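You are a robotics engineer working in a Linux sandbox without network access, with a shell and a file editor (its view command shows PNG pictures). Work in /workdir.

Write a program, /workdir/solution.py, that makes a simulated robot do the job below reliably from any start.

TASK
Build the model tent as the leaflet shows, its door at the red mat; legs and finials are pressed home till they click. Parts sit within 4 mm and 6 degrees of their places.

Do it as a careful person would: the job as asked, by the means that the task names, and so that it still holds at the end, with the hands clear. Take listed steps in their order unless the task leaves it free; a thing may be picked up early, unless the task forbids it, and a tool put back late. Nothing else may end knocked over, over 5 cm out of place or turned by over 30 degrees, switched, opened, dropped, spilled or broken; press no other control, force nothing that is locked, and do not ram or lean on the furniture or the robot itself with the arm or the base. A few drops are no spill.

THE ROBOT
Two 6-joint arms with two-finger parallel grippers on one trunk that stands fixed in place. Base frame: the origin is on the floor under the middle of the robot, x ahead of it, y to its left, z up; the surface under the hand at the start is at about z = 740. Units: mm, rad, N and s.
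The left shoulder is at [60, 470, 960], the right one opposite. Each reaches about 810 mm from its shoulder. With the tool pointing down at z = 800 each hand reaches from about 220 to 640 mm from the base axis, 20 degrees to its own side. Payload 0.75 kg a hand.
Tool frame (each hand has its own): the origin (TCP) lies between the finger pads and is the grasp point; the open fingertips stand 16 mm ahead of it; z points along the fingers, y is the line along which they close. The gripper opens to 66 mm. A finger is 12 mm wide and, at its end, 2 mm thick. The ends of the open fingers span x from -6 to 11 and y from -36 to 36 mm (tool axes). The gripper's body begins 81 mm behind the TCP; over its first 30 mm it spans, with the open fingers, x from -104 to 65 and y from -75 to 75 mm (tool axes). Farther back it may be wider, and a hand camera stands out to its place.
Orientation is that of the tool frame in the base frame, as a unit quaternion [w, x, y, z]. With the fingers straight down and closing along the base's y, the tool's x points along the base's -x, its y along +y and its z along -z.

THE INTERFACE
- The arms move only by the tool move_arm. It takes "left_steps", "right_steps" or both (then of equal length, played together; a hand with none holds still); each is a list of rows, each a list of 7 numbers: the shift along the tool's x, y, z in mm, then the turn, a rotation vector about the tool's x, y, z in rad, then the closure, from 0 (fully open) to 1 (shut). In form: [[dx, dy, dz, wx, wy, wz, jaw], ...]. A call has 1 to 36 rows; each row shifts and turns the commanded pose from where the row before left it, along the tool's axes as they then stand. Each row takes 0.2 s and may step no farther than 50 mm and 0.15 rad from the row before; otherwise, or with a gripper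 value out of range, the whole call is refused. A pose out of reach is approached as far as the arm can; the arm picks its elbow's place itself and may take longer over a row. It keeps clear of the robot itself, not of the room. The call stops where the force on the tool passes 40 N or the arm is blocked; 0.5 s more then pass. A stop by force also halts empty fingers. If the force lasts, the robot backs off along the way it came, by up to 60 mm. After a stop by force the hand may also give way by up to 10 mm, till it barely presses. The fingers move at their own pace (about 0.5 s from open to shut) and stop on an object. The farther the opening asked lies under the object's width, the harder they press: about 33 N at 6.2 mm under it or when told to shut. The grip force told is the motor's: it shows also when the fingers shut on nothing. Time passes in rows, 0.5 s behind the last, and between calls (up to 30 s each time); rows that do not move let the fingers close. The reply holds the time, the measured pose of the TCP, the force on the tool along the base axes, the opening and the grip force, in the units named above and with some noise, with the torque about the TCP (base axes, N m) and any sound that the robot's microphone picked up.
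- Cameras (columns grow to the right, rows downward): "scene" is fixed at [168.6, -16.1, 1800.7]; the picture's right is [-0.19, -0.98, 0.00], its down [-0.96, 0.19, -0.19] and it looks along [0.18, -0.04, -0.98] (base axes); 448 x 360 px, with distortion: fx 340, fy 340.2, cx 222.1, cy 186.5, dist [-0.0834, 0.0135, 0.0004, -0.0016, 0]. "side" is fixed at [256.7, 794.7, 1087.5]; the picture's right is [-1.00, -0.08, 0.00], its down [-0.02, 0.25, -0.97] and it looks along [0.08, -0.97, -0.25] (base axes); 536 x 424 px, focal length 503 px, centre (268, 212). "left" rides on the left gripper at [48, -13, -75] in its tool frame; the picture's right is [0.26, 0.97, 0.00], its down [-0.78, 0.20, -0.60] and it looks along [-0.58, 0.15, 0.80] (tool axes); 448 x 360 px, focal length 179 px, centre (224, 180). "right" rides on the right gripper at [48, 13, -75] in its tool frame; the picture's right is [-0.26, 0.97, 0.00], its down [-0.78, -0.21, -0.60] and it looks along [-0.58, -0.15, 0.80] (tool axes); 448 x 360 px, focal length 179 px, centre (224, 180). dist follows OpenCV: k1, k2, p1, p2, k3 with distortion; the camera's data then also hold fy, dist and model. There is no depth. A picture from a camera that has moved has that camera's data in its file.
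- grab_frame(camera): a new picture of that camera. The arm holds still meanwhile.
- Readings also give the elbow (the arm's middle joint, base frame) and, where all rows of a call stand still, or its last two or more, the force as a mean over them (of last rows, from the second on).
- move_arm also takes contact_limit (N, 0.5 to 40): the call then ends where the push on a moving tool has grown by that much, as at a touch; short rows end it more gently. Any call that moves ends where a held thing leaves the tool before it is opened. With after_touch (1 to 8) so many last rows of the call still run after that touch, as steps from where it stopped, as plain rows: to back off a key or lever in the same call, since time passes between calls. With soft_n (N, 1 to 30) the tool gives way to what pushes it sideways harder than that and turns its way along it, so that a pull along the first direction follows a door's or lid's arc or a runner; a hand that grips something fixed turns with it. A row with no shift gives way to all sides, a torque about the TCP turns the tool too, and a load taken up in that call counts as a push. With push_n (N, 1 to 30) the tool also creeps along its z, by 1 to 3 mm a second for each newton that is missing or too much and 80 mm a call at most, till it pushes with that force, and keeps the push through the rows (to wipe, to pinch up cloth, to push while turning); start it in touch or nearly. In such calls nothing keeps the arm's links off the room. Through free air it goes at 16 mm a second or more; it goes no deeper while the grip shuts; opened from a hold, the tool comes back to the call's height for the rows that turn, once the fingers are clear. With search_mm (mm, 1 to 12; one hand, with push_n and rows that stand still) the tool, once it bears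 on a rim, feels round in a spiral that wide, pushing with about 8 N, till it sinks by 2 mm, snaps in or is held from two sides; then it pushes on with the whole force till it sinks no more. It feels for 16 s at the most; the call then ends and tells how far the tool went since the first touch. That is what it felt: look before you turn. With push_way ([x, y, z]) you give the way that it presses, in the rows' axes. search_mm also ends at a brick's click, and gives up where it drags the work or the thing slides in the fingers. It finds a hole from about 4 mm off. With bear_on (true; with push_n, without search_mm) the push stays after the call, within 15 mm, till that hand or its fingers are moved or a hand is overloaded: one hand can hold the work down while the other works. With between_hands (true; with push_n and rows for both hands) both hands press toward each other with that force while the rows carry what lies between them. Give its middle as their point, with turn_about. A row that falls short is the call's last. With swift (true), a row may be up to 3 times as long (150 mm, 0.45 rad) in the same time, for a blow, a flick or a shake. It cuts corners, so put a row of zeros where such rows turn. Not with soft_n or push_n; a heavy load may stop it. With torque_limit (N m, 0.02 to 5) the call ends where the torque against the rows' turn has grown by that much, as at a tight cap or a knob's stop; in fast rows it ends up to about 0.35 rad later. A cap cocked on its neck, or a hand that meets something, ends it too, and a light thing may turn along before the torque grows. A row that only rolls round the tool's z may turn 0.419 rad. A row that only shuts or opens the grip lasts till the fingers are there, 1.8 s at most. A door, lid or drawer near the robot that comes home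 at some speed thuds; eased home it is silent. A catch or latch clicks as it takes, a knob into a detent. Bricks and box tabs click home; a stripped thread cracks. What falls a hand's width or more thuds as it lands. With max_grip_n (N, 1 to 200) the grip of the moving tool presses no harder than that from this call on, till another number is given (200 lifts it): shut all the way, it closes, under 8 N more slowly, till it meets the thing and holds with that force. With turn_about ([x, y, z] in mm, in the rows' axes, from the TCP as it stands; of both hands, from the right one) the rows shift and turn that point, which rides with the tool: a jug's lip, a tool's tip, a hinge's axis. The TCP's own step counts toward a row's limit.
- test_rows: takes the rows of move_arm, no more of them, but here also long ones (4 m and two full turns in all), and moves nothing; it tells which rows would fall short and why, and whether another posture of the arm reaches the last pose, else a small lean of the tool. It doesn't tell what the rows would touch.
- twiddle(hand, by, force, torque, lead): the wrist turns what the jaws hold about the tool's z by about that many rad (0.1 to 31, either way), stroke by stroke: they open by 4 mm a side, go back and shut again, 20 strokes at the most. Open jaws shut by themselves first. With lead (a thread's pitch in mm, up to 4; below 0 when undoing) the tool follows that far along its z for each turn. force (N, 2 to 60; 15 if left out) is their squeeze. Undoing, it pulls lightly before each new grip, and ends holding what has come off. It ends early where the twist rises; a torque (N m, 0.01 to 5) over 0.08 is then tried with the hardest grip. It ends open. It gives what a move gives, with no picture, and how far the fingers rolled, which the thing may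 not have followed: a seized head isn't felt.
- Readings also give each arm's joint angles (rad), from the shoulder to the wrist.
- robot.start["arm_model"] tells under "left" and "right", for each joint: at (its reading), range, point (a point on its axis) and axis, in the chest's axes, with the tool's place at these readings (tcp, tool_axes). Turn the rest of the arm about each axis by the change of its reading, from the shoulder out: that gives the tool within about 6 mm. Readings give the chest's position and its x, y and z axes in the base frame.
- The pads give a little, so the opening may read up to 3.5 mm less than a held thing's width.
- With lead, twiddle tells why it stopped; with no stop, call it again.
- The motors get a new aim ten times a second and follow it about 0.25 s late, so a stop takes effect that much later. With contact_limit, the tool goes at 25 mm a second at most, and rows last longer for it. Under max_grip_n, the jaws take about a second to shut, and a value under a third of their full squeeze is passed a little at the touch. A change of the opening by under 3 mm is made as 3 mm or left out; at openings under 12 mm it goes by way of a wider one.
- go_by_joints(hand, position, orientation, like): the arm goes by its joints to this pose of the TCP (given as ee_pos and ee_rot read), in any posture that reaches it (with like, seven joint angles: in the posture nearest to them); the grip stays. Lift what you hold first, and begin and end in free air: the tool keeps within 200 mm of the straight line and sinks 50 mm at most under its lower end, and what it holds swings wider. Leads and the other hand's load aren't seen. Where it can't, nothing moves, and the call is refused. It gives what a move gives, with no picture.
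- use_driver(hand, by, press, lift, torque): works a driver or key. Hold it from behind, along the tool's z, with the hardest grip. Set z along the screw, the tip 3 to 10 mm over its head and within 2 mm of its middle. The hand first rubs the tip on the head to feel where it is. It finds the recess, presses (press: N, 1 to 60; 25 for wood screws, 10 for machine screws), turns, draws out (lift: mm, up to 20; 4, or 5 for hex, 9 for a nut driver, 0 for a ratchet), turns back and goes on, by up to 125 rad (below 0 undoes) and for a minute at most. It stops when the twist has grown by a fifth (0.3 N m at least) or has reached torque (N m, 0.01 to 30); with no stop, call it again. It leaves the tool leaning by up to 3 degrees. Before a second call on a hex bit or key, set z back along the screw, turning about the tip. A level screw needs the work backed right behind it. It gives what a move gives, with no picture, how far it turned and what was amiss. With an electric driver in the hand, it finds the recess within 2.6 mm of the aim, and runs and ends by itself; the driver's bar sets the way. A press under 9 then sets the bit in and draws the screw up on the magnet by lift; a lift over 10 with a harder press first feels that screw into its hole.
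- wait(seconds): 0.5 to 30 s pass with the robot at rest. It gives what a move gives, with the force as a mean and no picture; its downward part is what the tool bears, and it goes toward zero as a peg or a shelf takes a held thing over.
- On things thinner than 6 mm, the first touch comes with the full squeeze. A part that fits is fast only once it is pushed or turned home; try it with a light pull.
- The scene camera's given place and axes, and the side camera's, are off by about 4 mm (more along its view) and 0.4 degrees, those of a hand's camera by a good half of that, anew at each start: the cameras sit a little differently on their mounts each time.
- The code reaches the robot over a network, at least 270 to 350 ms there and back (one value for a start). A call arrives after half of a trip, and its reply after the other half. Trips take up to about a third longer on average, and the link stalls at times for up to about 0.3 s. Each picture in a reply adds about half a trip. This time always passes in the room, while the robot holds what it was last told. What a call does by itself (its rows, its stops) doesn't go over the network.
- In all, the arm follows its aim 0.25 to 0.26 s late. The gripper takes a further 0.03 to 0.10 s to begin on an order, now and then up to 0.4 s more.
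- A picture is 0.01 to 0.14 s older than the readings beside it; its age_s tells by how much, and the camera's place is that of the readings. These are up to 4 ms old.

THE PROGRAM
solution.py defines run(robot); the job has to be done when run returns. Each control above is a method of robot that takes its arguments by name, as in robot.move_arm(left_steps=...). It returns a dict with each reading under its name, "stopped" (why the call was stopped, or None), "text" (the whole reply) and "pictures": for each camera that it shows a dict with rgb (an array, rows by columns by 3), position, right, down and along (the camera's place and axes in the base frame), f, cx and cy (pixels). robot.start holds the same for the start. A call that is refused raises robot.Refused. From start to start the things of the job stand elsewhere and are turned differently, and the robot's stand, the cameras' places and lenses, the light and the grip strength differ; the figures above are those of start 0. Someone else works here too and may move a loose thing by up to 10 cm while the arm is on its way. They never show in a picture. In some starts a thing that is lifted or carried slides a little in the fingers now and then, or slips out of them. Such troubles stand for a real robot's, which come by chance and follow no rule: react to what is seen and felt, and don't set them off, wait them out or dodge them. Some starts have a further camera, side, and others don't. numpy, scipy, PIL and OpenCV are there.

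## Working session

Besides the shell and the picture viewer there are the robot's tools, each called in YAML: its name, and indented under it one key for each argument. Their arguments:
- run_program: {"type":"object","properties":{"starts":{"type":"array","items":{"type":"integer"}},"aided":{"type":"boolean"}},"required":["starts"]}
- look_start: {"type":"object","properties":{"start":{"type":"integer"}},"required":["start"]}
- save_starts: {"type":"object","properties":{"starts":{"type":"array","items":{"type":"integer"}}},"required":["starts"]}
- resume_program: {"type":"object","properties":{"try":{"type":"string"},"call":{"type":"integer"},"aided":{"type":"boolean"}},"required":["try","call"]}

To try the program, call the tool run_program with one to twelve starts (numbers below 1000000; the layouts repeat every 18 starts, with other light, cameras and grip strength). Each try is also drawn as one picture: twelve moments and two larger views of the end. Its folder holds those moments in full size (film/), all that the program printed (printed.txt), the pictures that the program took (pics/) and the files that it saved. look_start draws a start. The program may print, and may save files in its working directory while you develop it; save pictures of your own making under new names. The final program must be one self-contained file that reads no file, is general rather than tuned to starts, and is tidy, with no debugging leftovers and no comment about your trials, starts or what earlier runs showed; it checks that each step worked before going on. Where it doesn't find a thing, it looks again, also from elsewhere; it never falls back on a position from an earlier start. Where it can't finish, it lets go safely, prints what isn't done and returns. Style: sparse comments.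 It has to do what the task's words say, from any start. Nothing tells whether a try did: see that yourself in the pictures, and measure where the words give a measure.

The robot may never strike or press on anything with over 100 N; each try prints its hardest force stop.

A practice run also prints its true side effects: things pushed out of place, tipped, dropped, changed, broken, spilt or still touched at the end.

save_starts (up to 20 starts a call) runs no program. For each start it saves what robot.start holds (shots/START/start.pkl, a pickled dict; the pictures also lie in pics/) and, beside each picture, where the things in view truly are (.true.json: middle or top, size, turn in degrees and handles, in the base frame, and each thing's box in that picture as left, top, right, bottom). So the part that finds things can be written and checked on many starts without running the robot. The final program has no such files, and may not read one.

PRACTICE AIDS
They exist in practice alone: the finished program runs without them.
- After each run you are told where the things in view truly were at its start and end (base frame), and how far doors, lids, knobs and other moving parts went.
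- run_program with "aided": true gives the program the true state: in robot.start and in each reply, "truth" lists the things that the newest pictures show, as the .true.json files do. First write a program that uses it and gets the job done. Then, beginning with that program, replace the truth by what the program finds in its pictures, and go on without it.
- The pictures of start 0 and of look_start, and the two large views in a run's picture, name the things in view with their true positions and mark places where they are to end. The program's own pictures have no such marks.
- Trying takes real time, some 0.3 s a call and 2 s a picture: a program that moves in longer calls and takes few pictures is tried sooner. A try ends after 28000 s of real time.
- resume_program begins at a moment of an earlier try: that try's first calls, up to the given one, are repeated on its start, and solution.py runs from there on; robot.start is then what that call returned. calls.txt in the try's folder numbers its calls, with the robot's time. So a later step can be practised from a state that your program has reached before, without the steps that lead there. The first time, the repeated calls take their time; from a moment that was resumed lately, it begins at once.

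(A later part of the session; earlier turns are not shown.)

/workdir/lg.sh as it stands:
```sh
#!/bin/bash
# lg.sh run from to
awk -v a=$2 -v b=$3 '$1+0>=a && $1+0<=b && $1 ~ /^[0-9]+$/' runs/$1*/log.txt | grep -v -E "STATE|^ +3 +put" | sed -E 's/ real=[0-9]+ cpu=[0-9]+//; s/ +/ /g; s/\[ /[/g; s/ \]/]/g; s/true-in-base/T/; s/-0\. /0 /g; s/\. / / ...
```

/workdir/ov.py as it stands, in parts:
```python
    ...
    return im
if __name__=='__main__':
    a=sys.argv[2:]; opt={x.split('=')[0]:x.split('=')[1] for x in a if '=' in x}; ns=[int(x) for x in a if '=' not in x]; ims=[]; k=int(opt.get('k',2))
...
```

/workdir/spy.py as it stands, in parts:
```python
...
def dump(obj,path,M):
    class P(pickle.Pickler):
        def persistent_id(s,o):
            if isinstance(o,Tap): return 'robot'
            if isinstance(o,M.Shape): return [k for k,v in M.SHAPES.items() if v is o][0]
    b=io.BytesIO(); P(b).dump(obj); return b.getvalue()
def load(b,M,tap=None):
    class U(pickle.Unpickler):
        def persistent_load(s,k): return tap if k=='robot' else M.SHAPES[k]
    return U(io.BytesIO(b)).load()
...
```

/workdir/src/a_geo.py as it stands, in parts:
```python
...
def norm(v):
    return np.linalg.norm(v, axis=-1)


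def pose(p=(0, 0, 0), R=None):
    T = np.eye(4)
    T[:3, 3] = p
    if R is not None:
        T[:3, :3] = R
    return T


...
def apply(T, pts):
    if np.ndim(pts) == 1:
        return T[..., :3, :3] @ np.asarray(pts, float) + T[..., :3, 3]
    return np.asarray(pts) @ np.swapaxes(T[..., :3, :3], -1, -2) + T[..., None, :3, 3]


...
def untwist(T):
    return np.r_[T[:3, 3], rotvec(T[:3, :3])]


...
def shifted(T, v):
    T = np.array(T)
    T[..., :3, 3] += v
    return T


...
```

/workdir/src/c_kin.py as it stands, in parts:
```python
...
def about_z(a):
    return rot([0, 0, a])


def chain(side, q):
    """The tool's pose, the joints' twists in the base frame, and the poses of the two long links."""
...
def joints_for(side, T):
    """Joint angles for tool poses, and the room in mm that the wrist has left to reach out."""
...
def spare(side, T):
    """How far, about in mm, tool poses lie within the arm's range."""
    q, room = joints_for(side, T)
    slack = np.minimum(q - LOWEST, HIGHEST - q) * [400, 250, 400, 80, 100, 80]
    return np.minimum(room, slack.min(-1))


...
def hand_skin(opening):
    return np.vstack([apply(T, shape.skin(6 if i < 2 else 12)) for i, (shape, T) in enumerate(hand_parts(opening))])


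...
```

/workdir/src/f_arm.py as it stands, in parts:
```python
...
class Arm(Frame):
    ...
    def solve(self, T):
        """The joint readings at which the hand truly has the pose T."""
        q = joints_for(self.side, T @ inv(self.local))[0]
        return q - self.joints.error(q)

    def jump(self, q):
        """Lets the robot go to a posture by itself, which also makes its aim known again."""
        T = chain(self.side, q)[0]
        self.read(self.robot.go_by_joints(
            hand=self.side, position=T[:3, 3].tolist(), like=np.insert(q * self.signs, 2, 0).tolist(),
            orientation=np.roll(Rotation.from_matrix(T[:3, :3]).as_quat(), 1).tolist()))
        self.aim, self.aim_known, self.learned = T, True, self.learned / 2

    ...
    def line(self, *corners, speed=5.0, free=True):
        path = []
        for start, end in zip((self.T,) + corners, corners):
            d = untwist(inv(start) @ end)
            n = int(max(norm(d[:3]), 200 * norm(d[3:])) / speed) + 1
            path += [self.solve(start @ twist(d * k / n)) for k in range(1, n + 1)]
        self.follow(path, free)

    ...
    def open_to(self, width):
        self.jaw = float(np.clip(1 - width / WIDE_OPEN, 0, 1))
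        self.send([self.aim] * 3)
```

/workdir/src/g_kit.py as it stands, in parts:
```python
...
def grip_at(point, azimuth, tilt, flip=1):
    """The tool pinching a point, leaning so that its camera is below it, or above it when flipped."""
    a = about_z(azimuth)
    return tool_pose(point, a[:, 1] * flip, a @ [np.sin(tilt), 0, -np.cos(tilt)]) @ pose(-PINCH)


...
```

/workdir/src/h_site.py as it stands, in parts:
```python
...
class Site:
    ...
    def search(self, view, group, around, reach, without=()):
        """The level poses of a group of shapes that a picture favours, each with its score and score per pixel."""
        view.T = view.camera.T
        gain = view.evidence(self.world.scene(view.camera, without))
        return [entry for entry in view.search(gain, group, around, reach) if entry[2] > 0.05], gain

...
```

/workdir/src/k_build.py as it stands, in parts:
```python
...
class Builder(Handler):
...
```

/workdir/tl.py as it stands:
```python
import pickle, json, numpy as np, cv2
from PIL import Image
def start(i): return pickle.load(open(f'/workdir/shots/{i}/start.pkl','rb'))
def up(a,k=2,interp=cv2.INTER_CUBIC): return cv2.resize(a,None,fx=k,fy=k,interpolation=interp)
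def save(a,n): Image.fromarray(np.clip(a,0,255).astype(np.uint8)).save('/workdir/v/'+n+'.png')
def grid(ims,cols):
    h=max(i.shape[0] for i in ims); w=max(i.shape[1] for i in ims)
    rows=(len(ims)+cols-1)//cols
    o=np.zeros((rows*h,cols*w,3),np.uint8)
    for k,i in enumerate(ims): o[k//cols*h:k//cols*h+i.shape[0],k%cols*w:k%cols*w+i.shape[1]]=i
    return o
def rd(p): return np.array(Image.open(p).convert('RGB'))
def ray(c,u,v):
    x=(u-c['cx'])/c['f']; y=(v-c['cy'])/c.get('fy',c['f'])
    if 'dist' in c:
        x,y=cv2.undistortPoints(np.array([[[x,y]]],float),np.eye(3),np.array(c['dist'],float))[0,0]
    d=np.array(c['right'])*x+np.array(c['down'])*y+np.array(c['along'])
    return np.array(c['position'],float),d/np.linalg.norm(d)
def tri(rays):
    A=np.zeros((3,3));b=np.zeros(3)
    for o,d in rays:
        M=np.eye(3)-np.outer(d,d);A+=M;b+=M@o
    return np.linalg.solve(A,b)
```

run_program:
  starts: [36,37,40,41,44,47]
  aided: true

```text
start 36: the program ran to its end; ended at 936 s after 222 calls; force stops 0; side effects: st leg3 is still touched; picture: runs/016_start36/film.png
truly, at the start (base frame, mm): model base middle [456.0, -87.0, 757.0], turned -32.0 degrees; end wall middle [490.0, -346.0, 791.0], turned -87.0 degrees; end wall middle [528.0, -344.0, 791.0], turned -87.0 degrees; door wall middle [566.0, -342.0, 791.0], turned -87.0 degrees; window wall middle [604.0, -340.0, 791.0], turned -87.0 degrees; gable frame middle [261.0, 208.0, 788.0], turned -5.0 degrees; gable frame middle [312.0, 203.0, 788.0], turned -5.0 degrees; ridge pole middle [352.0, -387.0, 746.0], turned -76.0 degrees; striped roof middle [519.0, 206.0, 778.0], turned 97.0 degrees; tent leg middle [253.0, -76.0, 800.0], turned -84.0 degrees;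 tent leg middle [258.0, -118.0, 800.0], turned -84.0 degrees; tent leg middle [263.0, -159.0, 800.0], turned -84.0 degrees; tent leg middle [268.0, -201.0, 800.0], turned -84.0 degrees; finial middle [290.0, -328.0, 748.0], turned 42.0 degrees; finial middle [222.0, -361.0, 748.0], turned -132.0 degrees; leg holder middle [260.0, -138.0, 753.0], turned -84.0 degrees
truly, at the end (base frame, mm): model base middle [455.0, -90.0, 757.0], turned -33.0 degrees; end wall middle [490.0, -346.0, 791.0], turned -87.0 degrees; end wall middle [528.0, -344.0, 791.0], turned -87.0 degrees; door wall middle [566.0, -342.0, 791.0], turned -87.0 degrees; window wall middle [604.0, -340.0, 791.0], turned -87.0 degrees; gable frame middle [261.0, 208.0, 788.0], turned -5.0 degrees; gable frame middle [312.0, 203.0, 788.0], turned -5.0 degrees; ridge pole middle [352.0, -387.0, 746.0], turned -76.0 degrees; striped roof middle [519.0, 206.0, 778.0], turned 97.0 degrees; tent leg middle [563.0, -88.0, 805.0], turned -17.0 degrees; tent leg middle [412.0, 9.0, 805.0], turned 11.0 degrees; tent leg middle [498.0, -189.0, 805.0], turned 12.0 degrees; tent leg middle [352.0, -372.0, 1011.0], turned -52.0 degrees; finial middle [290.0, -328.0, 748.0], turned 42.0 degrees; finial middle [222.0, -361.0, 748.0], turned -132.0 degrees; gable holder middle [286.0, 206.0, 751.0], turned -95.0 degrees
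Setback: the arm was stopped on its way
Setback: the arm was stopped on its way
Setback: the arm was stopped on its way
Setback: the arm was stopped on its way
Setback: the arm was stopped on its way
Setback: the arm was stopped on its way
Setback: the arm was stopped on its way
Setback: the arm was stopped on its way
Setback: the arm was stopped on its way
Setback: the arm was stopped on its way
Setback: the arm was stopped on its way
Setback: the arm was stopped on its way
calls 222 time 935.1 real 1090 cpu 77

start 37: the program ran to its end; ended at 458 s after 175 calls; force stops 0; side effects: none; picture: runs/016_start37/film.png
truly, at the start (base frame, mm): model base middle [464.0, 64.0, 757.0], turned -92.0 degrees; end wall middle [471.0, -232.0, 791.0], turned -112.0 degrees; end wall middle [506.0, -246.0, 791.0], turned -112.0 degrees; door wall middle [541.0, -260.0, 791.0], turned -112.0 degrees; window wall middle [576.0, -275.0, 791.0], turned -112.0 degrees; gable frame middle [343.0, 331.0, 788.0], turned 21.0 degrees; gable frame middle [391.0, 350.0, 788.0], turned 21.0 degrees; ridge pole middle [489.0, -113.0, 746.0], turned 177.0 degrees; striped roof middle [538.0, 430.0, 778.0], turned -89.0 degrees; tent leg middle [312.0, 181.0, 800.0], turned -105.0 degrees; tent leg middle [301.0, 141.0, 800.0], turned -105.0 degrees; tent leg middle [290.0, 100.0, 800.0], turned -105.0 degrees; tent leg middle [279.0, 59.0, 800.0], turned -105.0 degrees; finial middle [278.0, -47.0, 748.0], turned -80.0 degrees; finial middle [296.0, -121.0, 748.0], turned -30.0 degrees; leg holder middle [295.0, 120.0, 753.0], turned -105.0 degrees
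truly, at the end (base frame, mm): model base middle [463.0, 64.0, 757.0], turned -92.0 degrees; end wall middle [471.0, -232.0, 791.0], turned -112.0 degrees; end wall middle [506.0, -246.0, 791.0], turned -112.0 degrees; door wall middle [541.0, -260.0, 791.0], turned -112.0 degrees; window wall middle [576.0, -275.0, 791.0], turned -112.0 degrees; gable frame middle [343.0, 331.0, 788.0], turned 21.0 degrees; gable frame middle [391.0, 350.0, 788.0], turned 21.0 degrees; ridge pole middle [233.0, -200.0, 746.0], turned 90.0 degrees; striped roof middle [538.0, 430.0, 778.0], turned -89.0 degrees; tent leg middle [407.0, 156.0, 805.0], turned -150.0 degrees; tent leg middle [527.0, 152.0, 806.0], turned -180.0 degrees; tent leg middle [400.0, -24.0, 805.0], turned -179.0 degrees; tent leg middle [520.0, -28.0, 805.0], turned -78.0 degrees; finial middle [278.0, -47.0, 748.0], turned -80.0 degrees; finial middle [296.0, -121.0, 748.0], turned -30.0 degrees; gable holder middle [367.0, 340.0, 751.0], turned -69.0 degrees
Setback: the leg does not sit right
Setback: no grip serves for the leg
Setback: no grip serves for the leg
Setback: no grip serves for the leg
Setback: no grip serves for the leg
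Setback: no grip serves for the leg
Setback: no grip serves for the leg
Setback: no grip serves for the leg
Setback: no grip serves for the leg
Setback: no grip serves for the leg
Setback: no grip serves for the leg
Setback: no grip serves for the leg
Setback: no grip serves for the leg
calls 175 time 409.6 real 597 cpu 77

start 40: the program ran to its end; ended at 1403 s after 522 calls; force stops 0; side effects: none; picture: runs/016_start40/film.png
truly, at the start (base frame, mm): model base middle [506.0, -55.0, 757.0], turned -52.0 degrees; end wall middle [436.0, -335.0, 791.0], turned -83.0 degrees; end wall middle [473.0, -331.0, 791.0], turned -83.0 degrees; door wall middle [511.0, -326.0, 791.0], turned -83.0 degrees; window wall middle [549.0, -321.0, 791.0], turned -83.0 degrees; gable frame middle [333.0, 250.0, 788.0], turned 3.0 degrees; gable frame middle [384.0, 253.0, 788.0], turned 3.0 degrees; ridge pole middle [350.0, -429.0, 746.0], turned -112.0 degrees; striped roof middle [635.0, 294.0, 778.0], turned -14.0 degrees; tent leg middle [296.0, 68.0, 800.0], turned -99.0 degrees; tent leg middle [290.0, 26.0, 800.0], turned -99.0 degrees; tent leg middle [284.0, -15.0, 800.0], turned -99.0 degrees; tent leg middle [278.0, -57.0, 800.0], turned -99.0 degrees; finial middle [274.0, -225.0, 748.0], turned -49.0 degrees; finial middle [627.0, -378.0, 748.0], turned -146.0 degrees; wall holder middle [492.0, -328.0, 752.0], turned -83.0 degrees
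truly, at the end (base frame, mm): model base middle [468.0, -15.0, 757.0], turned -95.0 degrees; end wall middle [476.0, 75.0, 796.0], turned -5.0 degrees; end wall middle [459.0, -104.0, 796.0], turned -5.0 degrees; door wall middle [408.0, -10.0, 796.0], turned 85.0 degrees; window wall middle [527.0, -20.0, 796.0], turned -95.0 degrees; gable frame middle [476.0, 76.0, 879.0], turned -95.0 degrees; gable frame middle [460.0, -104.0, 879.0], turned 85.0 degrees; ridge pole middle [467.0, -14.0, 896.0], turned 85.0 degrees; striped roof middle [468.0, -14.0, 883.0], turned -95.0 degrees; tent leg middle [535.0, 70.0, 805.0], turned 10.0 degrees; tent leg middle [520.0, -110.0, 805.0], turned -139.0 degrees; tent leg middle [416.0, 80.0, 805.0], turned -82.0 degrees; tent leg middle [400.0, -99.0, 805.0], turned 115.0 degrees; finial middle [274.0, -225.0, 748.0], turned -49.0 degrees; finial middle [625.0, -376.0, 748.0], turned 138.0 degrees; gable holder middle [360.0, 251.0, 751.0], turned -87.0 degrees
Setback: the arm was stopped on its way
Setback: the hand met something
Setback: the hand met something
Setback: the hand met something
Setback: the hand met something
Setback: the hand met something
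Setback: the hand met something
Setback: the hand met something
Setback: the hand met something
Setback: the hand met something
Setback: the hand met something
Setback: the hand met something
calls 522 time 1402.1 real 1503 cpu 93

start 41: the program ran to its end; ended at 1174 s after 319 calls; force stops 0; side effects: st end1 is still touched; picture: runs/016_start41/film.png
truly, at the start (base frame, mm): model base middle [458.0, -125.0, 757.0], turned 173.0 degrees; end wall middle [495.0, -316.0, 791.0], turned -98.0 degrees; end wall middle [532.0, -321.0, 791.0], turned -98.0 degrees; door wall middle [570.0, -326.0, 791.0], turned -98.0 degrees; window wall middle [608.0, -331.0, 791.0], turned -98.0 degrees; gable frame middle [238.0, 181.0, 788.0], turned -6.0 degrees; gable frame middle [289.0, 175.0, 788.0], turned -6.0 degrees; ridge pole middle [306.0, -353.0, 746.0], turned 93.0 degrees; striped roof middle [485.0, 184.0, 778.0], turned -172.0 degrees; tent leg middle [276.0, -28.0, 800.0], turned -95.0 degrees; tent leg middle [272.0, -70.0, 800.0], turned -95.0 degrees; tent leg middle [269.0, -112.0, 800.0], turned -95.0 degrees; tent leg middle [265.0, -153.0, 800.0], turned -95.0 degrees; finial middle [407.0, -293.0, 748.0], turned 122.0 degrees; finial middle [377.0, -420.0, 748.0], turned 162.0 degrees; leg holder middle [270.0, -91.0, 753.0], turned -95.0 degrees
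truly, at the end (base frame, mm): model base middle [458.0, -125.0, 757.0], turned 174.0 degrees; end wall middle [547.0, -135.0, 796.0], turned 84.0 degrees; end wall middle [351.0, -373.0, 996.0], turned -114.0 degrees; door wall middle [569.0, -326.0, 791.0], turned -97.0 degrees; window wall middle [452.0, -185.0, 796.0], turned -6.0 degrees; gable frame middle [238.0, 181.0, 788.0], turned -6.0 degrees; gable frame middle [289.0, 175.0, 788.0], turned -6.0 degrees; ridge pole middle [306.0, -353.0, 746.0], turned 93.0 degrees; striped roof middle [485.0, 184.0, 778.0], turned -172.0 degrees; tent leg middle [554.0, -76.0, 805.0], turned -18.0 degrees; tent leg middle [540.0, -195.0, 805.0], turned 9.0 degrees; tent leg middle [375.0, -56.0, 805.0], turned 159.0 degrees; tent leg middle [362.0, -175.0, 805.0], turned -96.0 degrees; finial middle [407.0, -293.0, 748.0], turned 122.0 degrees; finial middle [377.0, -420.0, 748.0], turned 162.0 degrees; wall holder middle [550.0, -323.0, 752.0], turned -97.0 degrees
Setback: the arm was stopped on its way
Setback: the arm was stopped on its way
Setback: the arm was stopped on its way
Setback: the arm was stopped on its way
Setback: the arm was stopped on its way
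Setback: the arm was stopped on its way
Setback: the arm was stopped on its way
Setback: the arm was stopped on its way
Setback: the arm was stopped on its way
Setback: the arm was stopped on its way
Setback: the arm was stopped on its way
Setback: the arm was stopped on its way
calls 319 time 1173.7 real 1339 cpu 88

start 44: the program ran to its end; ended at 508 s after 191 calls; force stops 0; side effects: none; picture: runs/016_start44/film.png
truly, at the start (base frame, mm): model base middle [583.0, -57.0, 757.0], turned -180.0 degrees; end wall middle [526.0, -345.0, 791.0], turned -99.0 degrees; end wall middle [563.0, -351.0, 791.0], turned -99.0 degrees; door wall middle [601.0, -357.0, 791.0], turned -99.0 degrees; window wall middle [638.0, -364.0, 791.0], turned -99.0 degrees; gable frame middle [332.0, 200.0, 788.0], turned -4.0 degrees; gable frame middle [384.0, 196.0, 788.0], turned -4.0 degrees; ridge pole middle [373.0, -481.0, 746.0], turned 65.0 degrees; striped roof middle [638.0, 257.0, 778.0], turned 97.0 degrees; tent leg middle [374.0, -62.0, 800.0], turned -72.0 degrees; tent leg middle [387.0, -102.0, 800.0], turned -72.0 degrees; tent leg middle [401.0, -142.0, 800.0], turned -72.0 degrees; tent leg middle [414.0, -182.0, 800.0], turned -72.0 degrees; finial middle [587.0, -233.0, 748.0], turned -162.0 degrees; finial middle [385.0, -307.0, 748.0], turned 26.0 degrees; gable holder middle [358.0, 198.0, 751.0], turned -94.0 degrees
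truly, at the end (base frame, mm): model base middle [512.0, 9.0, 757.0], turned 117.0 degrees; end wall middle [526.0, -345.0, 791.0], turned -99.0 degrees; end wall middle [563.0, -351.0, 791.0], turned -99.0 degrees; door wall middle [601.0, -357.0, 791.0], turned -99.0 degrees; window wall middle [638.0, -364.0, 791.0], turned -99.0 degrees; gable frame middle [332.0, 200.0, 788.0], turned -4.0 degrees; gable frame middle [384.0, 196.0, 788.0], turned -4.0 degrees; ridge pole middle [373.0, -481.0, 746.0], turned 65.0 degrees; striped roof middle [638.0, 257.0, 778.0], turned 97.0 degrees; tent leg middle [606.0, -44.0, 805.0], turned -12.0 degrees; tent leg middle [525.0, 117.0, 805.0], turned -93.0 degrees; tent leg middle [418.0, 62.0, 806.0], turned 18.0 degrees; tent leg middle [499.0, -98.0, 805.0], turned -165.0 degrees; finial middle [587.0, -233.0, 748.0], turned -162.0 degrees; finial middle [385.0, -307.0, 748.0], turned 26.0 degrees; gable holder middle [358.0, 198.0, 751.0], turned -94.0 degrees
Setback: the leg does not sit right
Setback: no grip serves for the leg
Setback: no grip serves for the leg
Setback: no grip serves for the leg
Setback: no grip serves for the leg
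Setback: no grip serves for the leg
Setback: no grip serves for the leg
Setback: no grip serves for the leg
Setback: no grip serves for the leg
Setback: no grip serves for the leg
Setback: no grip serves for the leg
Setback: no grip serves for the leg
Setback: no grip serves for the leg
calls 191 time 459.3 real 629 cpu 72

start 47: the program ran to its end; ended at 1867 s after 654 calls; force stops 0; side effects: st finial1 is still touched; picture: runs/016_start47/film.png
truly, at the start (base frame, mm): model base middle [491.0, 12.0, 757.0], turned -169.0 degrees; end wall middle [545.0, -304.0, 791.0], turned -76.0 degrees; end wall middle [582.0, -295.0, 791.0], turned -76.0 degrees; door wall middle [619.0, -286.0, 791.0], turned -76.0 degrees; window wall middle [656.0, -276.0, 791.0], turned -76.0 degrees; gable frame middle [310.0, 263.0, 788.0], turned 12.0 degrees; gable frame middle [361.0, 274.0, 788.0], turned 12.0 degrees; ridge pole middle [337.0, -263.0, 746.0], turned -59.0 degrees; striped roof middle [607.0, 282.0, 778.0], turned 114.0 degrees; tent leg middle [281.0, 96.0, 800.0], turned -88.0 degrees; tent leg middle [282.0, 54.0, 800.0], turned -88.0 degrees; tent leg middle [283.0, 12.0, 800.0], turned -88.0 degrees; tent leg middle [284.0, -30.0, 800.0], turned -88.0 degrees; finial middle [421.0, -139.0, 748.0], turned 128.0 degrees; finial middle [543.0, -150.0, 748.0], turned 121.0 degrees; leg holder middle [282.0, 33.0, 753.0], turned -88.0 degrees
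truly, at the end (base frame, mm): model base middle [457.0, -1.0, 757.0], turned -167.0 degrees; end wall middle [545.0, 18.0, 796.0], turned -77.0 degrees; end wall middle [370.0, -21.0, 796.0], turned -77.0 degrees; door wall middle [444.0, 57.0, 796.0], turned -167.0 degrees; window wall middle [470.0, -60.0, 796.0], turned -167.0 degrees; gable frame middle [370.0, -21.0, 879.0], turned -167.0 degrees; gable frame middle [545.0, 19.0, 879.0], turned 13.0 degrees; ridge pole middle [457.0, -1.0, 896.0], turned -167.0 degrees; striped roof middle [458.0, -1.0, 883.0], turned -167.0 degrees; tent leg middle [532.0, 77.0, 805.0], turned 12.0 degrees; tent leg middle [356.0, 37.0, 805.0], turned -154.0 degrees; tent leg middle [383.0, -80.0, 805.0], turned -166.0 degrees; tent leg middle [559.0, -40.0, 805.0], turned 178.0 degrees; finial middle [545.0, 19.0, 919.0], turned -112.0 degrees; finial middle [330.0, -401.0, 1021.0], turned -157.0 degrees; gable holder middle [339.0, 267.0, 751.0], turned -78.0 degrees
Setback: the arm was stopped on its way
Setback: the arm was stopped on its way
Setback: the arm was stopped on its way
Setback: the arm was stopped on its way
Setback: the arm was stopped on its way
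Setback: the arm was stopped on its way
Setback: the arm was stopped on its way
Setback: the arm was stopped on its way
Setback: the arm was stopped on its way
Setback: the roof has moved
Setback: the finial is not where it was
Setback: the finial is not where it was
Setback: the finial does not go in
calls 654 time 1866.6 real 2100 cpu 121
```

```bash
cd /workdir; for s in 36 41 47 40; do echo == $s; grep -m2 -B3 '  !' runs/016_start$s/log.txt | grep -v look | cut -c1-330 | head -3;  grep -E '  !' runs/016_start$s/log.txt | grep -v snap | sed -E 's/^ *[0-9]+//' | cut -c1-260 | sort | uniq -c | sort -rn | head -4; done
```

```text
== 36
  25   line [  0.6   0.1 -13.9] miss [ 0.1 -0.  -0.7] rot [-0.1  0.2  0. ] F [1. 0. 2.] o 10.7
  26   line [-0.1  0.  -6.8] miss [ 0.6  0.1 -0.2] rot [-0.2  0.2  0.1] F [1. 1. 2.] o 10.7
  27   line [-0.6 -0.1 -7.3] miss [1.1 0.2 2.6] rot [ 0.1 -0.  -0. ] F [1. 2. 7.] o 10.7
      3    ! None right hand out of reach, approached as far as the arm can: row 1 (row 1: the arm can't take that pose from this posture; short by 0.0 mm and 0.07 rad)
      3    ! None left hand out of reach, approached as far as the arm can: row 36 (row 36: the arm would meet the robot's body; short by 11.0 mm and 0.0 rad)
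      3    ! None left hand out of reach, approached as far as the arm can: row 35 (row 35: the arm would meet the robot's body; short by 4.0 mm and 0.0 rad)
      1    ! None left hand out of reach, approached as far as the arm can: row 35 (row 35: the arm would meet the robot's body; short by 9.0 mm and 0.0 rad)
== 41
  27   line [ -0.3   0.6 -14.3] miss [-0.4 -0.3 -0.8] rot [-0.2 -0.1 -0.1] F [ 1. -1.  1.] o 10.6
  28   line [ 0.4  0.3 -6.7] miss [-0.8 -0.7 -2.4] rot [-0.3  0.2 -0.1] F [-4. -2.  2.] o 10.6
  29   line [ 0.8  0.7 -5.1] miss [-0.5 -0.2  1.8] rot [-0.1 -0.  -0.1] F [-3. -3.  6.] o 10.6
      3    ! None left hand out of reach, approached as far as the arm can: row 34 (row 34: the arm would meet the robot's body; short by 11.0 mm and 0.0 rad)
      2    ! None left hand out of reach, approached as far as the arm can: row 34 (row 34: the arm would meet the robot's body; short by 10.0 mm and 0.0 rad)
      2    ! None left hand out of reach, approached as far as the arm can: row 33 (row 33: the arm would meet the robot's body; short by 5.0 mm and 0.0 rad)
      2    ! None left hand out of reach, approached as far as the arm can: row 33 (row 33: the arm would meet the robot's body; short by 4.0 mm and 0.0 rad)
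== 47
  43   line [ -0.1   0.4 -14.1] miss [ 0.6 -0.2  0.4] rot [ 0.  -0.2  0.2] F [2. 2. 2.] o 10.5
  44   line [-0.6  0.2 -7.9] miss [ 0.4 -0.1  0.6] rot [-0.  -0.2  0.2] F [2. 1. 3.] o 10.5
  45   line [-0.4  0.1 -8.1] miss [ 0.4 -0.   1.9] rot [-0.  -0.3  0.1] F [-2. -1.  5.] o 10.5
      5    ! None right hand out of reach, approached as far as the arm can: row 19 (row 19: the arm would meet the robot's body; short by 7.0 mm and 0.017 rad)
      4    ! None right hand out of reach, approached as far as the arm can: row 19 (row 19: the arm would meet the robot's body; short by 5.0 mm and 0.017 rad)
== 40
  44   line [-0.4 -0.3 -6.7] miss [ 0.4 -0.   2. ] rot [-0.1  0.1 -0. ] F [0. 1. 3.] o 10.4
  45   line [-0.4  0.  -9.5] miss [ 1.2 -0.4  1.8] rot [0.  0.1 0. ] F [ 1. -0.  2.] o 10.4
  46   line [-1.2  0.4 -9.3] miss [ 0.9 -0.4  2.3] rot [-0. -0. -0.] F [ 1. -1.  2.] o 10.4
      7    ! None right hand out of reach, approached as far as the arm can: row 1 (row 1: the arm would meet the robot's body; short by 5.0 mm and 0.017 rad)
      4    ! None right hand out of reach, approached as far as the arm can: row 2 (row 2: the arm would meet the robot's body; short by 4.0 mm and 0.0 rad)
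      1    ! None right hand out of reach, approached as far as the arm can: row 22 (row 22: the arm would meet the robot's body; short by 8.0 mm and 0.07 rad)
      1    ! None right hand out of reach, approached as far as the arm can: row 1 (row 1: the arm can't take that pose from this posture; short by 0.0 mm and 0.052 rad)
```

```bash
cd /workdir; for s in 37 44; do echo == $s; n=$(grep -m1 'SETBACK' runs/016_start$s/log.txt | awk '{print $1}'); ./lg.sh 016_start$s $((n-22)) $n 170; done
```

```text
== 37
 105 look r:base776/69 leg48/84 l:base907/69 leg89/69 | T[-90.1 60 101] est[-90.6 60 101.8] yaw-90 tilt0 foot51
 106 line [-0.1 -0.4 -6.7] miss [-0.8 0.7 -2] rot [0.1 0.1 0.2] F [2 -1 2] o 10.6
 107 line [0.8 -0.7 -2] miss [0.3 -0.3 -1] rot [0.1 0 -0.1] F [-5 3 0] o 10.6
 108 line [-0.3 0.3 -10] miss [0.6 -0.8 -0] rot [-0.2 0 0.3] F [3 0 2] o 10.6
 109 line [-0.6 0.8 -7.5] miss [0.9 -0.6 -0.3] rot [0 0 -0.1] F [1 -1 2] o 10.6
 110 line [-0.9 0.6 -7.2] miss [1.2 -0.5 2] rot [-0.1 -0.1 -0.1] F [3 -2 9] o 10.6
 111 push -11.0 at [-0.4 0.1 -0.5] rot [-0.1 0.2 0.2] F [4 -3 15]
 112 push -15.0 at [-2.2 1.1 -3.2] rot [0.2 0.6 0.2] F [2 1 14]
 113 push -19.0 at [-3.4 2.1 -9.6] rot [0.3 1.1 0.3] F [1 1 13]
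 114 PRESS_CROWN left leg [-1 1 82] tilt10 t=277
 115 line [11.2 -5.6 53.3] miss [-0.6 -0.1 -0.4] rot [0.4 -0.1 -0.4] F [0 1 -3] o 27.7
 116 line [0.6 0.1 -1.6] miss [-1.1 0.6 -2.2] rot [-0.1 0.1 0.2] F [-4 3 1] o 27.7
 118 push -14.0 at [-3.6 1.6 -9.3] rot [0.4 1.2 0.2] F [-3 3 10]
 119 push -20.0 at [-4.9 2.3 -14.1] rot [0.7 1.6 0.4] F [5 -2 11]
 120 push -26.0 at [-7.1 4.1 -23] rot [1.2 2.4 0.5] F [6 -2 10]
 121 ! stopped in row 4 (left hand): the held thing left the tool; the commanded pose is now the measured one stopped in row 4 (left hand): the held thing left the tool; 
 121 push -32.0 at [-15.8 7.5 -45.6] rot [2.5 5.2 0.3] F [1 1 2]
 122 line [0 0 0] miss [0.4 -0.3 -0.3] rot [-0.1 -0.1 0] F [3 -4 -1] o 6.1
 124 line [0 0 30] miss [3.2 -2.2 13.6] rot [-0.9 -1.4 -0.1] F [0 1 -2] o 28.1
 126 look r:base920/69 leg43/80 l:base774/64 leg68/75 | T[-90.1 61 66] est[-90.2 60.3 66] yaw-88 tilt0 foot16
 126 SETBACK the leg does not sit right
 126 RECOVER t=297
 126 BEGIN t=297
 126 PICK left leg [2 3 82] tilt5 t=297
 126 SWING right [339 -392 1038] tilt35 t=297
== 44
 101 look l:base705/69 leg54/65 r:base1185/68 leg92/65 | T[88.7 60.5 105] est[88.5 59.9 104.9] yaw-90 tilt1 foot55
 102 line [-0.9 0.9 -5.9] miss [-0.1 -0.7 -1.4] rot [-0.2 0.1 -0.2] F [8 9 -1] o 10.7
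 104 look l:base693/69 leg53/71 r:base1182/68 leg93/65 | T[89.1 61.4 97] est[89.4 60.4 97.6] yaw-90 tilt0 foot47
 105 line [0 0.7 -2.6] miss [-0.6 0.2 0.5] rot [0.1 0 0.1] F [2 2 2] o 10.7
 106 line [0.6 -0.2 -15.5] miss [-0.1 -0.2 1.5] rot [0.3 0 0.2] F [2 2 2] o 10.7
 107 line [0.1 0.2 -9] miss [0.2 -0.5 0] rot [0 -0.1 0.2] F [0 0 2] o 10.7
 108 line [-0.2 0.5 -7.5] miss [-0.1 -0.2 1.8] rot [-0.1 -0.1 0.2] F [1 1 5] o 10.7
 109 push -11.0 at [0.4 0.1 0.9] rot [0 -0.3 0] F [2 3 15]
 110 push -15.0 at [-2.2 -3.7 -7.5] rot [-1.1 0.3 0.2] F [0 0 12]
 111 push -19.0 at [-3.7 -5.7 -15] rot [-1.7 1 0.1] F [1 2 12]
 112 ! None right hand out of reach, approached as far as the arm can: row 1 (row 1: the arm can't take that pose from this posture; short by 0.0 mm and 0.07 rad)
 112 PRESS_CROWN right leg [0 0 82] tilt20 t=291
 113 line [3.4 5.5 39.6] miss [-4.3 -9.2 -13.3] rot [1.4 -0.9 -0.1] F [3 4 -2] o 27.8
 114 line [4.3 9.2 11.3] miss [-4 -8.8 -16.4] rot [1.1 -1.2 -0.2] F [-5 -7 0] o 27.8
 116 ! stopped in row 6 (right hand): the held thing left the tool; the commanded pose is now the measured one stopped in row 6 (right hand): the held thing left the tool
 116 push -14.0 at [-8.6 -16.2 -45] rot [-2.1 1 -0.1] F [-1 0 0]
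 117 line [0 0 0] miss [0.7 -0.3 1.1] rot [-0.2 -0.1 0.1] F [-2 -2 -1] o 6.0
 119 line [0 0 30] miss [3.7 2.9 12.1] rot [0.6 -0.9 -0.4] F [-1 -2 -3] o 28.1
 121 look l:base681/68 leg61/71 r:base1194/68 leg75/67 | T[89.4 60.2 66] est[89.8 60 66.4] yaw82 tilt0 foot16
 121 SETBACK the leg does not sit right
 121 RECOVER t=312
```

```bash
cd /workdir; cat > /tmp/d2.py <<'E'
import sys,re; sys.path.insert(0,'/workdir/src'); sys.path.insert(0,'/workdir')
import spy,pickle
from k_build import *
np.set_printoptions(precision=2)
seen=set()
for s in (36,37,40,41,44,47):
    for n,side,qa,q,F,tq,held,st,t in pickle.load(open(f'/workdir/runs/016_start{s}/moves.pkl','rb')):
        if 'out of reach' in t:
            why=re.search(r'\(row \d+: (.*?)\)',t).group(1)
            T,_,(u,f)=chain(side,q); key=(s,side,why[:20],*np.round(T[:3,3]/30))
            if key in seen: continue
            seen.add(key); print(s,n,side,'q',q,'qa',qa,'tcp',T[:3,3].round(),'z',T[:3,2],'x',T[:3,0],'wrist',(T[:3,3]-T[:3,2]*WRIST).round(),why[8:])
        if s==37 and 110<n<122: print(n,re.findall(side+r'_(?:opening|grasp_force): [\d.]+',t))
E
python /tmp/d2.py; python -c "
import pickle;s=pickle.load(open('/workdir/shots/0/start.pkl','rb'));print([ (j['range']) for j in s['arm_model']['left']['joints']] if 'joints' in s['arm_model']['left'] else s['arm_model']['left'])"
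```

```text
36 29 right q [ 0.65  0.91  0.9   0.06  0.96 -0.1 ] qa [ 0.64  0.94  0.9   0.05  0.97 -0.11] tcp [564. -79. 839.] z [ 0.26  0.26 -0.93] x [-0.7  -0.62 -0.37] wrist [ 511. -130. 1025.] can't take that pose from this posture; short by 0.0 mm and 0.07 rad
36 58 right q [ 0.94  0.8   1.09  0.04  0.97 -0.07] qa [ 0.94  0.82  1.09  0.03  0.97 -0.06] tcp [409.  16. 840.] z [ 0.14  0.25 -0.96] x [-0.53 -0.8  -0.28] wrist [ 381.  -33. 1031.] can't take that pose from this posture; short by 0.0 mm and 0.07 rad
36 88 right q [ 0.61  0.67  1.31 -0.08  1.09 -1.91] qa [ 0.61  0.7   1.32 -0.07  1.1  -1.91] tcp [ 495. -180.  839.] z [ 0.1  -0.01 -0.99] x [ 0.83 -0.55  0.09] wrist [ 476. -178. 1038.] can't take that pose from this posture; short by 0.0 mm and 0.07 rad
36 106 left q [-1.6   0.55  1.98  1.82  0.93 -2.43] qa [-1.47  0.69  1.81  1.94  0.85 -2.44] tcp [200. -14. 861.] z [ 0.76 -0.53 -0.38] x [-0.27  0.27 -0.92] wrist [ 48.  91. 937.] would meet the robot's body; short by 11.0 mm and 0.0 rad
36 196 left q [-1.43  0.67  1.83  1.87  0.86 -2.35] qa [-1.47  0.69  1.82  1.94  0.85 -2.44] tcp [277. -29. 837.] z [ 0.8  -0.46 -0.39] x [-0.27  0.31 -0.91] wrist [118.  63. 915.] would meet the robot's body; short by 4.0 mm and 0.017 rad
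37 50 right q [ 1.03  0.41  2.13 -0.1   0.72 -0.44] qa [ 1.03  0.43  2.13 -0.11  0.71 -0.43] tcp [ 238. -201.  766.] z [-0.   -0.13 -0.99] x [-0.02 -0.99  0.13] wrist [ 239. -175.  964.] would meet the robot's body; short by 4.0 mm and 0.0 rad
111 ['left_opening: 10.6', 'left_grasp_force: 22.0']
112 ['left_opening: 10.6', 'left_grasp_force: 21.9']
113 ['left_opening: 10.6', 'left_grasp_force: 21.9']
114 ['left_opening: 27.7', 'left_grasp_force: 0.1']
115 ['left_opening: 27.7', 'left_grasp_force: 0.0']
116 ['left_opening: 27.7', 'left_grasp_force: 0.1']
117 ['left_opening: 11.0', 'left_grasp_force: 12.7']
118 ['left_opening: 11.0', 'left_grasp_force: 13.2']
119 ['left_opening: 11.0', 'left_grasp_force: 13.2']
120 ['left_opening: 11.0', 'left_grasp_force: 12.9']
121 ['left_opening: 6.1', 'left_grasp_force: 0.0']
40 391 right q [ 0.76  0.78  0.89  0.17  1.28 -0.77] qa [ 0.76  0.78  0.9   0.15  1.29 -0.77] tcp [465. -39. 908.] z [ 0.03  0.25 -0.97] x [-0.06 -0.97 -0.25] wrist [ 459.  -89. 1101.] can't take that pose from this posture; short by 0.0 mm and 0.052 rad
40 430 right q [ 1.16  0.4   2.08 -0.62  0.98 -0.65] qa [ 1.17  0.4   2.07 -0.58  1.   -0.74] tcp [ 276. -215.  807.] z [ 0.37 -0.36 -0.86] x [ 0.52 -0.69  0.51] wrist [ 203. -143.  979.] would meet the robot's body; short by 8.0 mm and 0.07 rad
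41 203 left q [-1.57  0.57  1.92  1.76  0.9  -2.39] qa [-1.42  0.75  1.7   1.87  0.8  -2.37] tcp [213. -22. 858.] z [ 0.77 -0.49 -0.41] x [-0.32  0.26 -0.91] wrist [ 60.  77. 940.] would meet the robot's body; short by 4.0 mm and 0.0 rad
44 112 right q [ 0.91  0.87  1.02  0.07  0.94 -0.13] qa [ 0.91  0.89  1.03  0.06  0.95 -0.12] tcp [427.  23. 824.] z [ 0.15  0.28 -0.95] x [-0.51 -0.8  -0.31] wrist [ 397.  -33. 1014.] can't take that pose from this posture; short by 0.0 mm and 0.07 rad
47 126 right q [ 1.42  0.6   2.01 -1.92  0.91  2.49] qa [ 1.45  0.61  2.   -1.97  0.9   2.56] tcp [278. -17. 836.] z [ 0.81  0.43 -0.39] x [-0.3  -0.27 -0.91] wrist [ 116. -103.  915.] would meet the robot's body; short by 5.0 mm and 0.017 rad
{'at': [0.95853, 0.54856, 0.0, 0.93707, -0.00087, 1.67133, 0.95574], 'range': [[-3.05433, 3.05433], [-1.81514, 1.22173], [0.0, 0.0], [0.03491, 3.10669], [-3.05433, 3.05433], [-1.8326, 2.19911], [-3.05433, 3.05433]], 'point': [[60.0, 470.0, -48.0], [60.0, 470.0, 0.0], [60.0, 470.0, 0.0], [179.1, 300.4, 224.9], [293.7, 137.4, 242.0], [350.9, 55.8, 250.5], [350.1, 57.2, 145.7]], 'axis': [[0.0, 0.0, -1.0], [0.8183, 0.5748, 0.0], [0.0, 0.0, 0.0], [0.8183, 0.5748, 0.0], [-0.5727, 0.8153, -0.0851], [0.8183, 0.5748, 0.0008], [0.0082, -0.013, 0.9999]], 'slides': [False, False, False, False, False, False, False], 'tcp': [349.4, 58.4, 50.8], 'tool_axes': [[-1.0, 0.0018, 0.0074], [0.0019, 0.9999, 0.013], [-0.0074, 0.013, -0.9999]]}
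```

```bash
cd /workdir; cp solution.py stub.py; cat > solution.py <<'E'
import sys; sys.path.insert(0,'/workdir'); sys.path.insert(0,'/workdir/src')
import pickle, time
from k_build import *
def run(robot):
    rng=np.random.default_rng(int(abs(robot.start['right_ee_pos'][0])*100)); b=Builder(robot); out=[]
    for arm in b.arms: arm.jump(arm.solve(PARKED[arm.side]))
    arm=b.arms[1]; arm.jump(arm.solve(grip_at((380,-250,950),30*DEG,15*DEG))); t0=time.time()
    arm.open_to(rng.choice([25,66]))
    while time.time()-t0<200:
        p=np.array([rng.uniform(60,240),rng.uniform(-520,80),rng.uniform(745,930)])
        T=pose(p,rot(about_z(rng.uniform(0,6.3))@[0,rng.uniform(0,70)*DEG,0])@grip_at(p,rng.uniform(0,6.3),0)[:3,:3])
        P=[shifted(T,np.array([180,0,rng_z])*k) for rng_z in [rng.uniform(0,120)] for k in np.linspace(1,0,19)]
        if spare('right',np.array(P)).min()<10: continue
        qs=np.linspace(arm.q,joints_for('right',P[0])[0],8)[1:-1]; P=[chain('right',q)[0] for q in qs]+P
        rows=[[*untwist(inv(a)@c).tolist(),arm.jaw] for a,c in zip([arm.aim]+P,P)]
        try: r=robot.test_rows(right_steps=rows)
        except robot.Refused as e: continue
        out.append((np.array(P),r['text'],arm.opening))
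    pickle.dump(out,open('probe.pkl','wb')); print(len(out)); print(out[0][1][:500]); print(out[1][1][:500])
E
./lg.sh 016_start47 380 470 160 | grep -E "PICK|SEAT|push|!|SETB" | head -30
```

```text
 389 push -4.0 at [0.9 -1.1 -0] rot [-0.2 0.1 -0.3] F [-2 -3 10]
 393 PICK left gable frame [0 -2 51] tilt35 t=1243
 404 SEAT left base [-90 0 101] tilt180 t=1273
 425 push -4.0 at [-0.7 -0.1 -1.4] rot [0.2 0 -0.3] F [-3 2 3]
 429 PICK left gable frame [1 4 50] tilt10 t=1323
 441 SEAT left base [90 0 101] tilt180 t=1356
 455 push -4.0 at [0.2 -0.2 -0.8] rot [0 0.1 0.1] F [4 -6 11]
 459 PICK right ridge pole [-1 0 18] tilt25 t=1399
```

run_program:
  starts: [36,37]

```text
start 36: the program ran to its end; ended at 134 s after 301 calls; force stops 0; side effects: none; picture: runs/017_start36/film.png
truly, at the start (base frame, mm): model base middle [456.0, -87.0, 757.0], turned -32.0 degrees; end wall middle [490.0, -346.0, 791.0], turned -87.0 degrees; end wall middle [528.0, -344.0, 791.0], turned -87.0 degrees; door wall middle [566.0, -342.0, 791.0], turned -87.0 degrees; window wall middle [604.0, -340.0, 791.0], turned -87.0 degrees; gable frame middle [261.0, 208.0, 788.0], turned -5.0 degrees; gable frame middle [312.0, 203.0, 788.0], turned -5.0 degrees; ridge pole middle [352.0, -387.0, 746.0], turned -76.0 degrees; striped roof middle [519.0, 206.0, 778.0], turned 97.0 degrees; tent leg middle [253.0, -76.0, 800.0], turned -84.0 degrees; tent leg middle [258.0, -118.0, 800.0], turned -84.0 degrees; tent leg middle [263.0, -159.0, 800.0], turned -84.0 degrees; tent leg middle [268.0, -201.0, 800.0], turned -84.0 degrees; finial middle [290.0, -328.0, 748.0], turned 42.0 degrees; finial middle [222.0, -361.0, 748.0], turned -132.0 degrees; leg holder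 middle [260.0, -138.0, 753.0], turned -84.0 degrees
truly, at the end (base frame, mm): model base middle [456.0, -87.0, 757.0], turned -32.0 degrees; end wall middle [490.0, -346.0, 791.0], turned -87.0 degrees; end wall middle [528.0, -344.0, 791.0], turned -87.0 degrees; door wall middle [566.0, -342.0, 791.0], turned -87.0 degrees; window wall middle [604.0, -340.0, 791.0], turned -87.0 degrees; gable frame middle [261.0, 208.0, 788.0], turned -5.0 degrees; gable frame middle [312.0, 203.0, 788.0], turned -5.0 degrees; ridge pole middle [352.0, -387.0, 746.0], turned -76.0 degrees; striped roof middle [519.0, 206.0, 778.0], turned 97.0 degrees; tent leg middle [253.0, -76.0, 800.0], turned -84.0 degrees; tent leg middle [258.0, -118.0, 800.0], turned -84.0 degrees; tent leg middle [263.0, -159.0, 800.0], turned -84.0 degrees; tent leg middle [268.0, -201.0, 800.0], turned -84.0 degrees; finial middle [290.0, -328.0, 748.0], turned 42.0 degrees; finial middle [222.0, -361.0, 748.0], turned -132.0 degrees; leg holder middle [260.0, -138.0, 753.0], turned -84.0 degrees
297
every row is in reach
every row is in reach

start 37: the program ran to its end; ended at 114 s after 368 calls; force stops 0; side effects: none; picture: runs/017_start37/film.png
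truly, at the start (base frame, mm): model base middle [464.0, 64.0, 757.0], turned -92.0 degrees; end wall middle [471.0, -232.0, 791.0], turned -112.0 degrees; end wall middle [506.0, -246.0, 791.0], turned -112.0 degrees; door wall middle [541.0, -260.0, 791.0], turned -112.0 degrees; window wall middle [576.0, -275.0, 791.0], turned -112.0 degrees; gable frame middle [343.0, 331.0, 788.0], turned 21.0 degrees; gable frame middle [391.0, 350.0, 788.0], turned 21.0 degrees; ridge pole middle [489.0, -113.0, 746.0], turned 177.0 degrees; striped roof middle [538.0, 430.0, 778.0], turned -89.0 degrees; tent leg middle [312.0, 181.0, 800.0], turned -105.0 degrees; tent leg middle [301.0, 141.0, 800.0], turned -105.0 degrees; tent leg middle [290.0, 100.0, 800.0], turned -105.0 degrees; tent leg middle [279.0, 59.0, 800.0], turned -105.0 degrees; finial middle [278.0, -47.0, 748.0], turned -80.0 degrees; finial middle [296.0, -121.0, 748.0], turned -30.0 degrees; leg holder middle [295.0, 120.0, 753.0], turned -105.0 degrees
truly, at the end (base frame, mm): model base middle [464.0, 64.0, 757.0], turned -92.0 degrees; end wall middle [471.0, -232.0, 791.0], turned -112.0 degrees; end wall middle [506.0, -246.0, 791.0], turned -112.0 degrees; door wall middle [541.0, -260.0, 791.0], turned -112.0 degrees; window wall middle [576.0, -275.0, 791.0], turned -112.0 degrees; gable frame middle [343.0, 331.0, 788.0], turned 21.0 degrees; gable frame middle [391.0, 350.0, 788.0], turned 21.0 degrees; ridge pole middle [489.0, -113.0, 746.0], turned 177.0 degrees; striped roof middle [538.0, 430.0, 778.0], turned -89.0 degrees; tent leg middle [312.0, 181.0, 800.0], turned -105.0 degrees; tent leg middle [301.0, 141.0, 800.0], turned -105.0 degrees; tent leg middle [290.0, 100.0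, 800.0], turned -105.0 degrees; tent leg middle [279.0, 59.0, 800.0], turned -105.0 degrees; finial middle [278.0, -47.0, 748.0], turned -80.0 degrees; finial middle [296.0, -121.0, 748.0], turned -30.0 degrees; wall holder middle [524.0, -253.0, 752.0], turned -112.0 degrees
364
every row is in reach
right hand would fall short: row 15, 16, 17, 18, 19, 20, 21, 22, 23, 24, 25 (row 15: the arm would meet the robot's body; short by 8.0 mm and 0.0 rad; no clear posture reaches the last pose from here)
```

```bash
cd /workdir; cp stub.py solution.py; cat > body1.py <<'E'
import sys,re; sys.path.insert(0,'/workdir/src'); sys.path.insert(0,'/workdir')
import pickle
from k_build import *
from tl import *
free=[];hit=[]
for s in (36,37):
    for P,t,o in pickle.load(open(f'/workdir/runs/017_start{s}/probe.pkl','rb')):
        m=re.search(r'\(row (\d+): (.*?);',t)
        k=int(m.group(1))-1 if m else len(P)
        free+= [(T,o) for T in P[6:k]]
        if m and 'body' in m.group(2) and k>6:
            d=float(re.search(r'short by ([\d.]+) mm',t).group(1)); v=P[k-1][:3,3]-P[k][:3,3]
            hit.append((shifted(P[k],v/norm(v)*min(d,norm(v))),o))
if __name__=='__main__':
    print(len(free),len(hit),{o for _,o in free})
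    def pts(T,o):
        q=joints_for('right',T)[0]; _,_,L=chain('right',q)
        return apply(T,hand_skin(o))
    G=np.zeros((90,200,90),np.int32)
    for T,o in free:
        X=((pts(T,o)-[-100,-700,700])/4).astype(int); X=X[((X>=0)&(X<G.shape)).all(1)]; G[tuple(X.T)]+=1
    ims=[]
    for z in range(740,1040,25):
        k=(z-700)//4; im=(G[:,:,k:k+6].sum(2)>0).astype(np.uint8)*255; im=cv2.cvtColor(cv2.resize(im[::-1,::-1],None,fx=3,fy=3,interpolation=0),8)
        for x in (0,100,200): cv2.line(im,(0,(260-x)*3//4),(600,(260-x)*3//4),(0,0,255))
        for y in (0,-200,-400): cv2.line(im,((100-y)*3//4,0),((100-y)*3//4,300),(0,0,255))
        cv2.putText(im,str(z),(5,260),0,.7,(0,255,0),2); ims.append(im)
    save(grid(ims,3),'a')
E
python body1.py
```

```text
9844 344 {24.8, 66.1}
```

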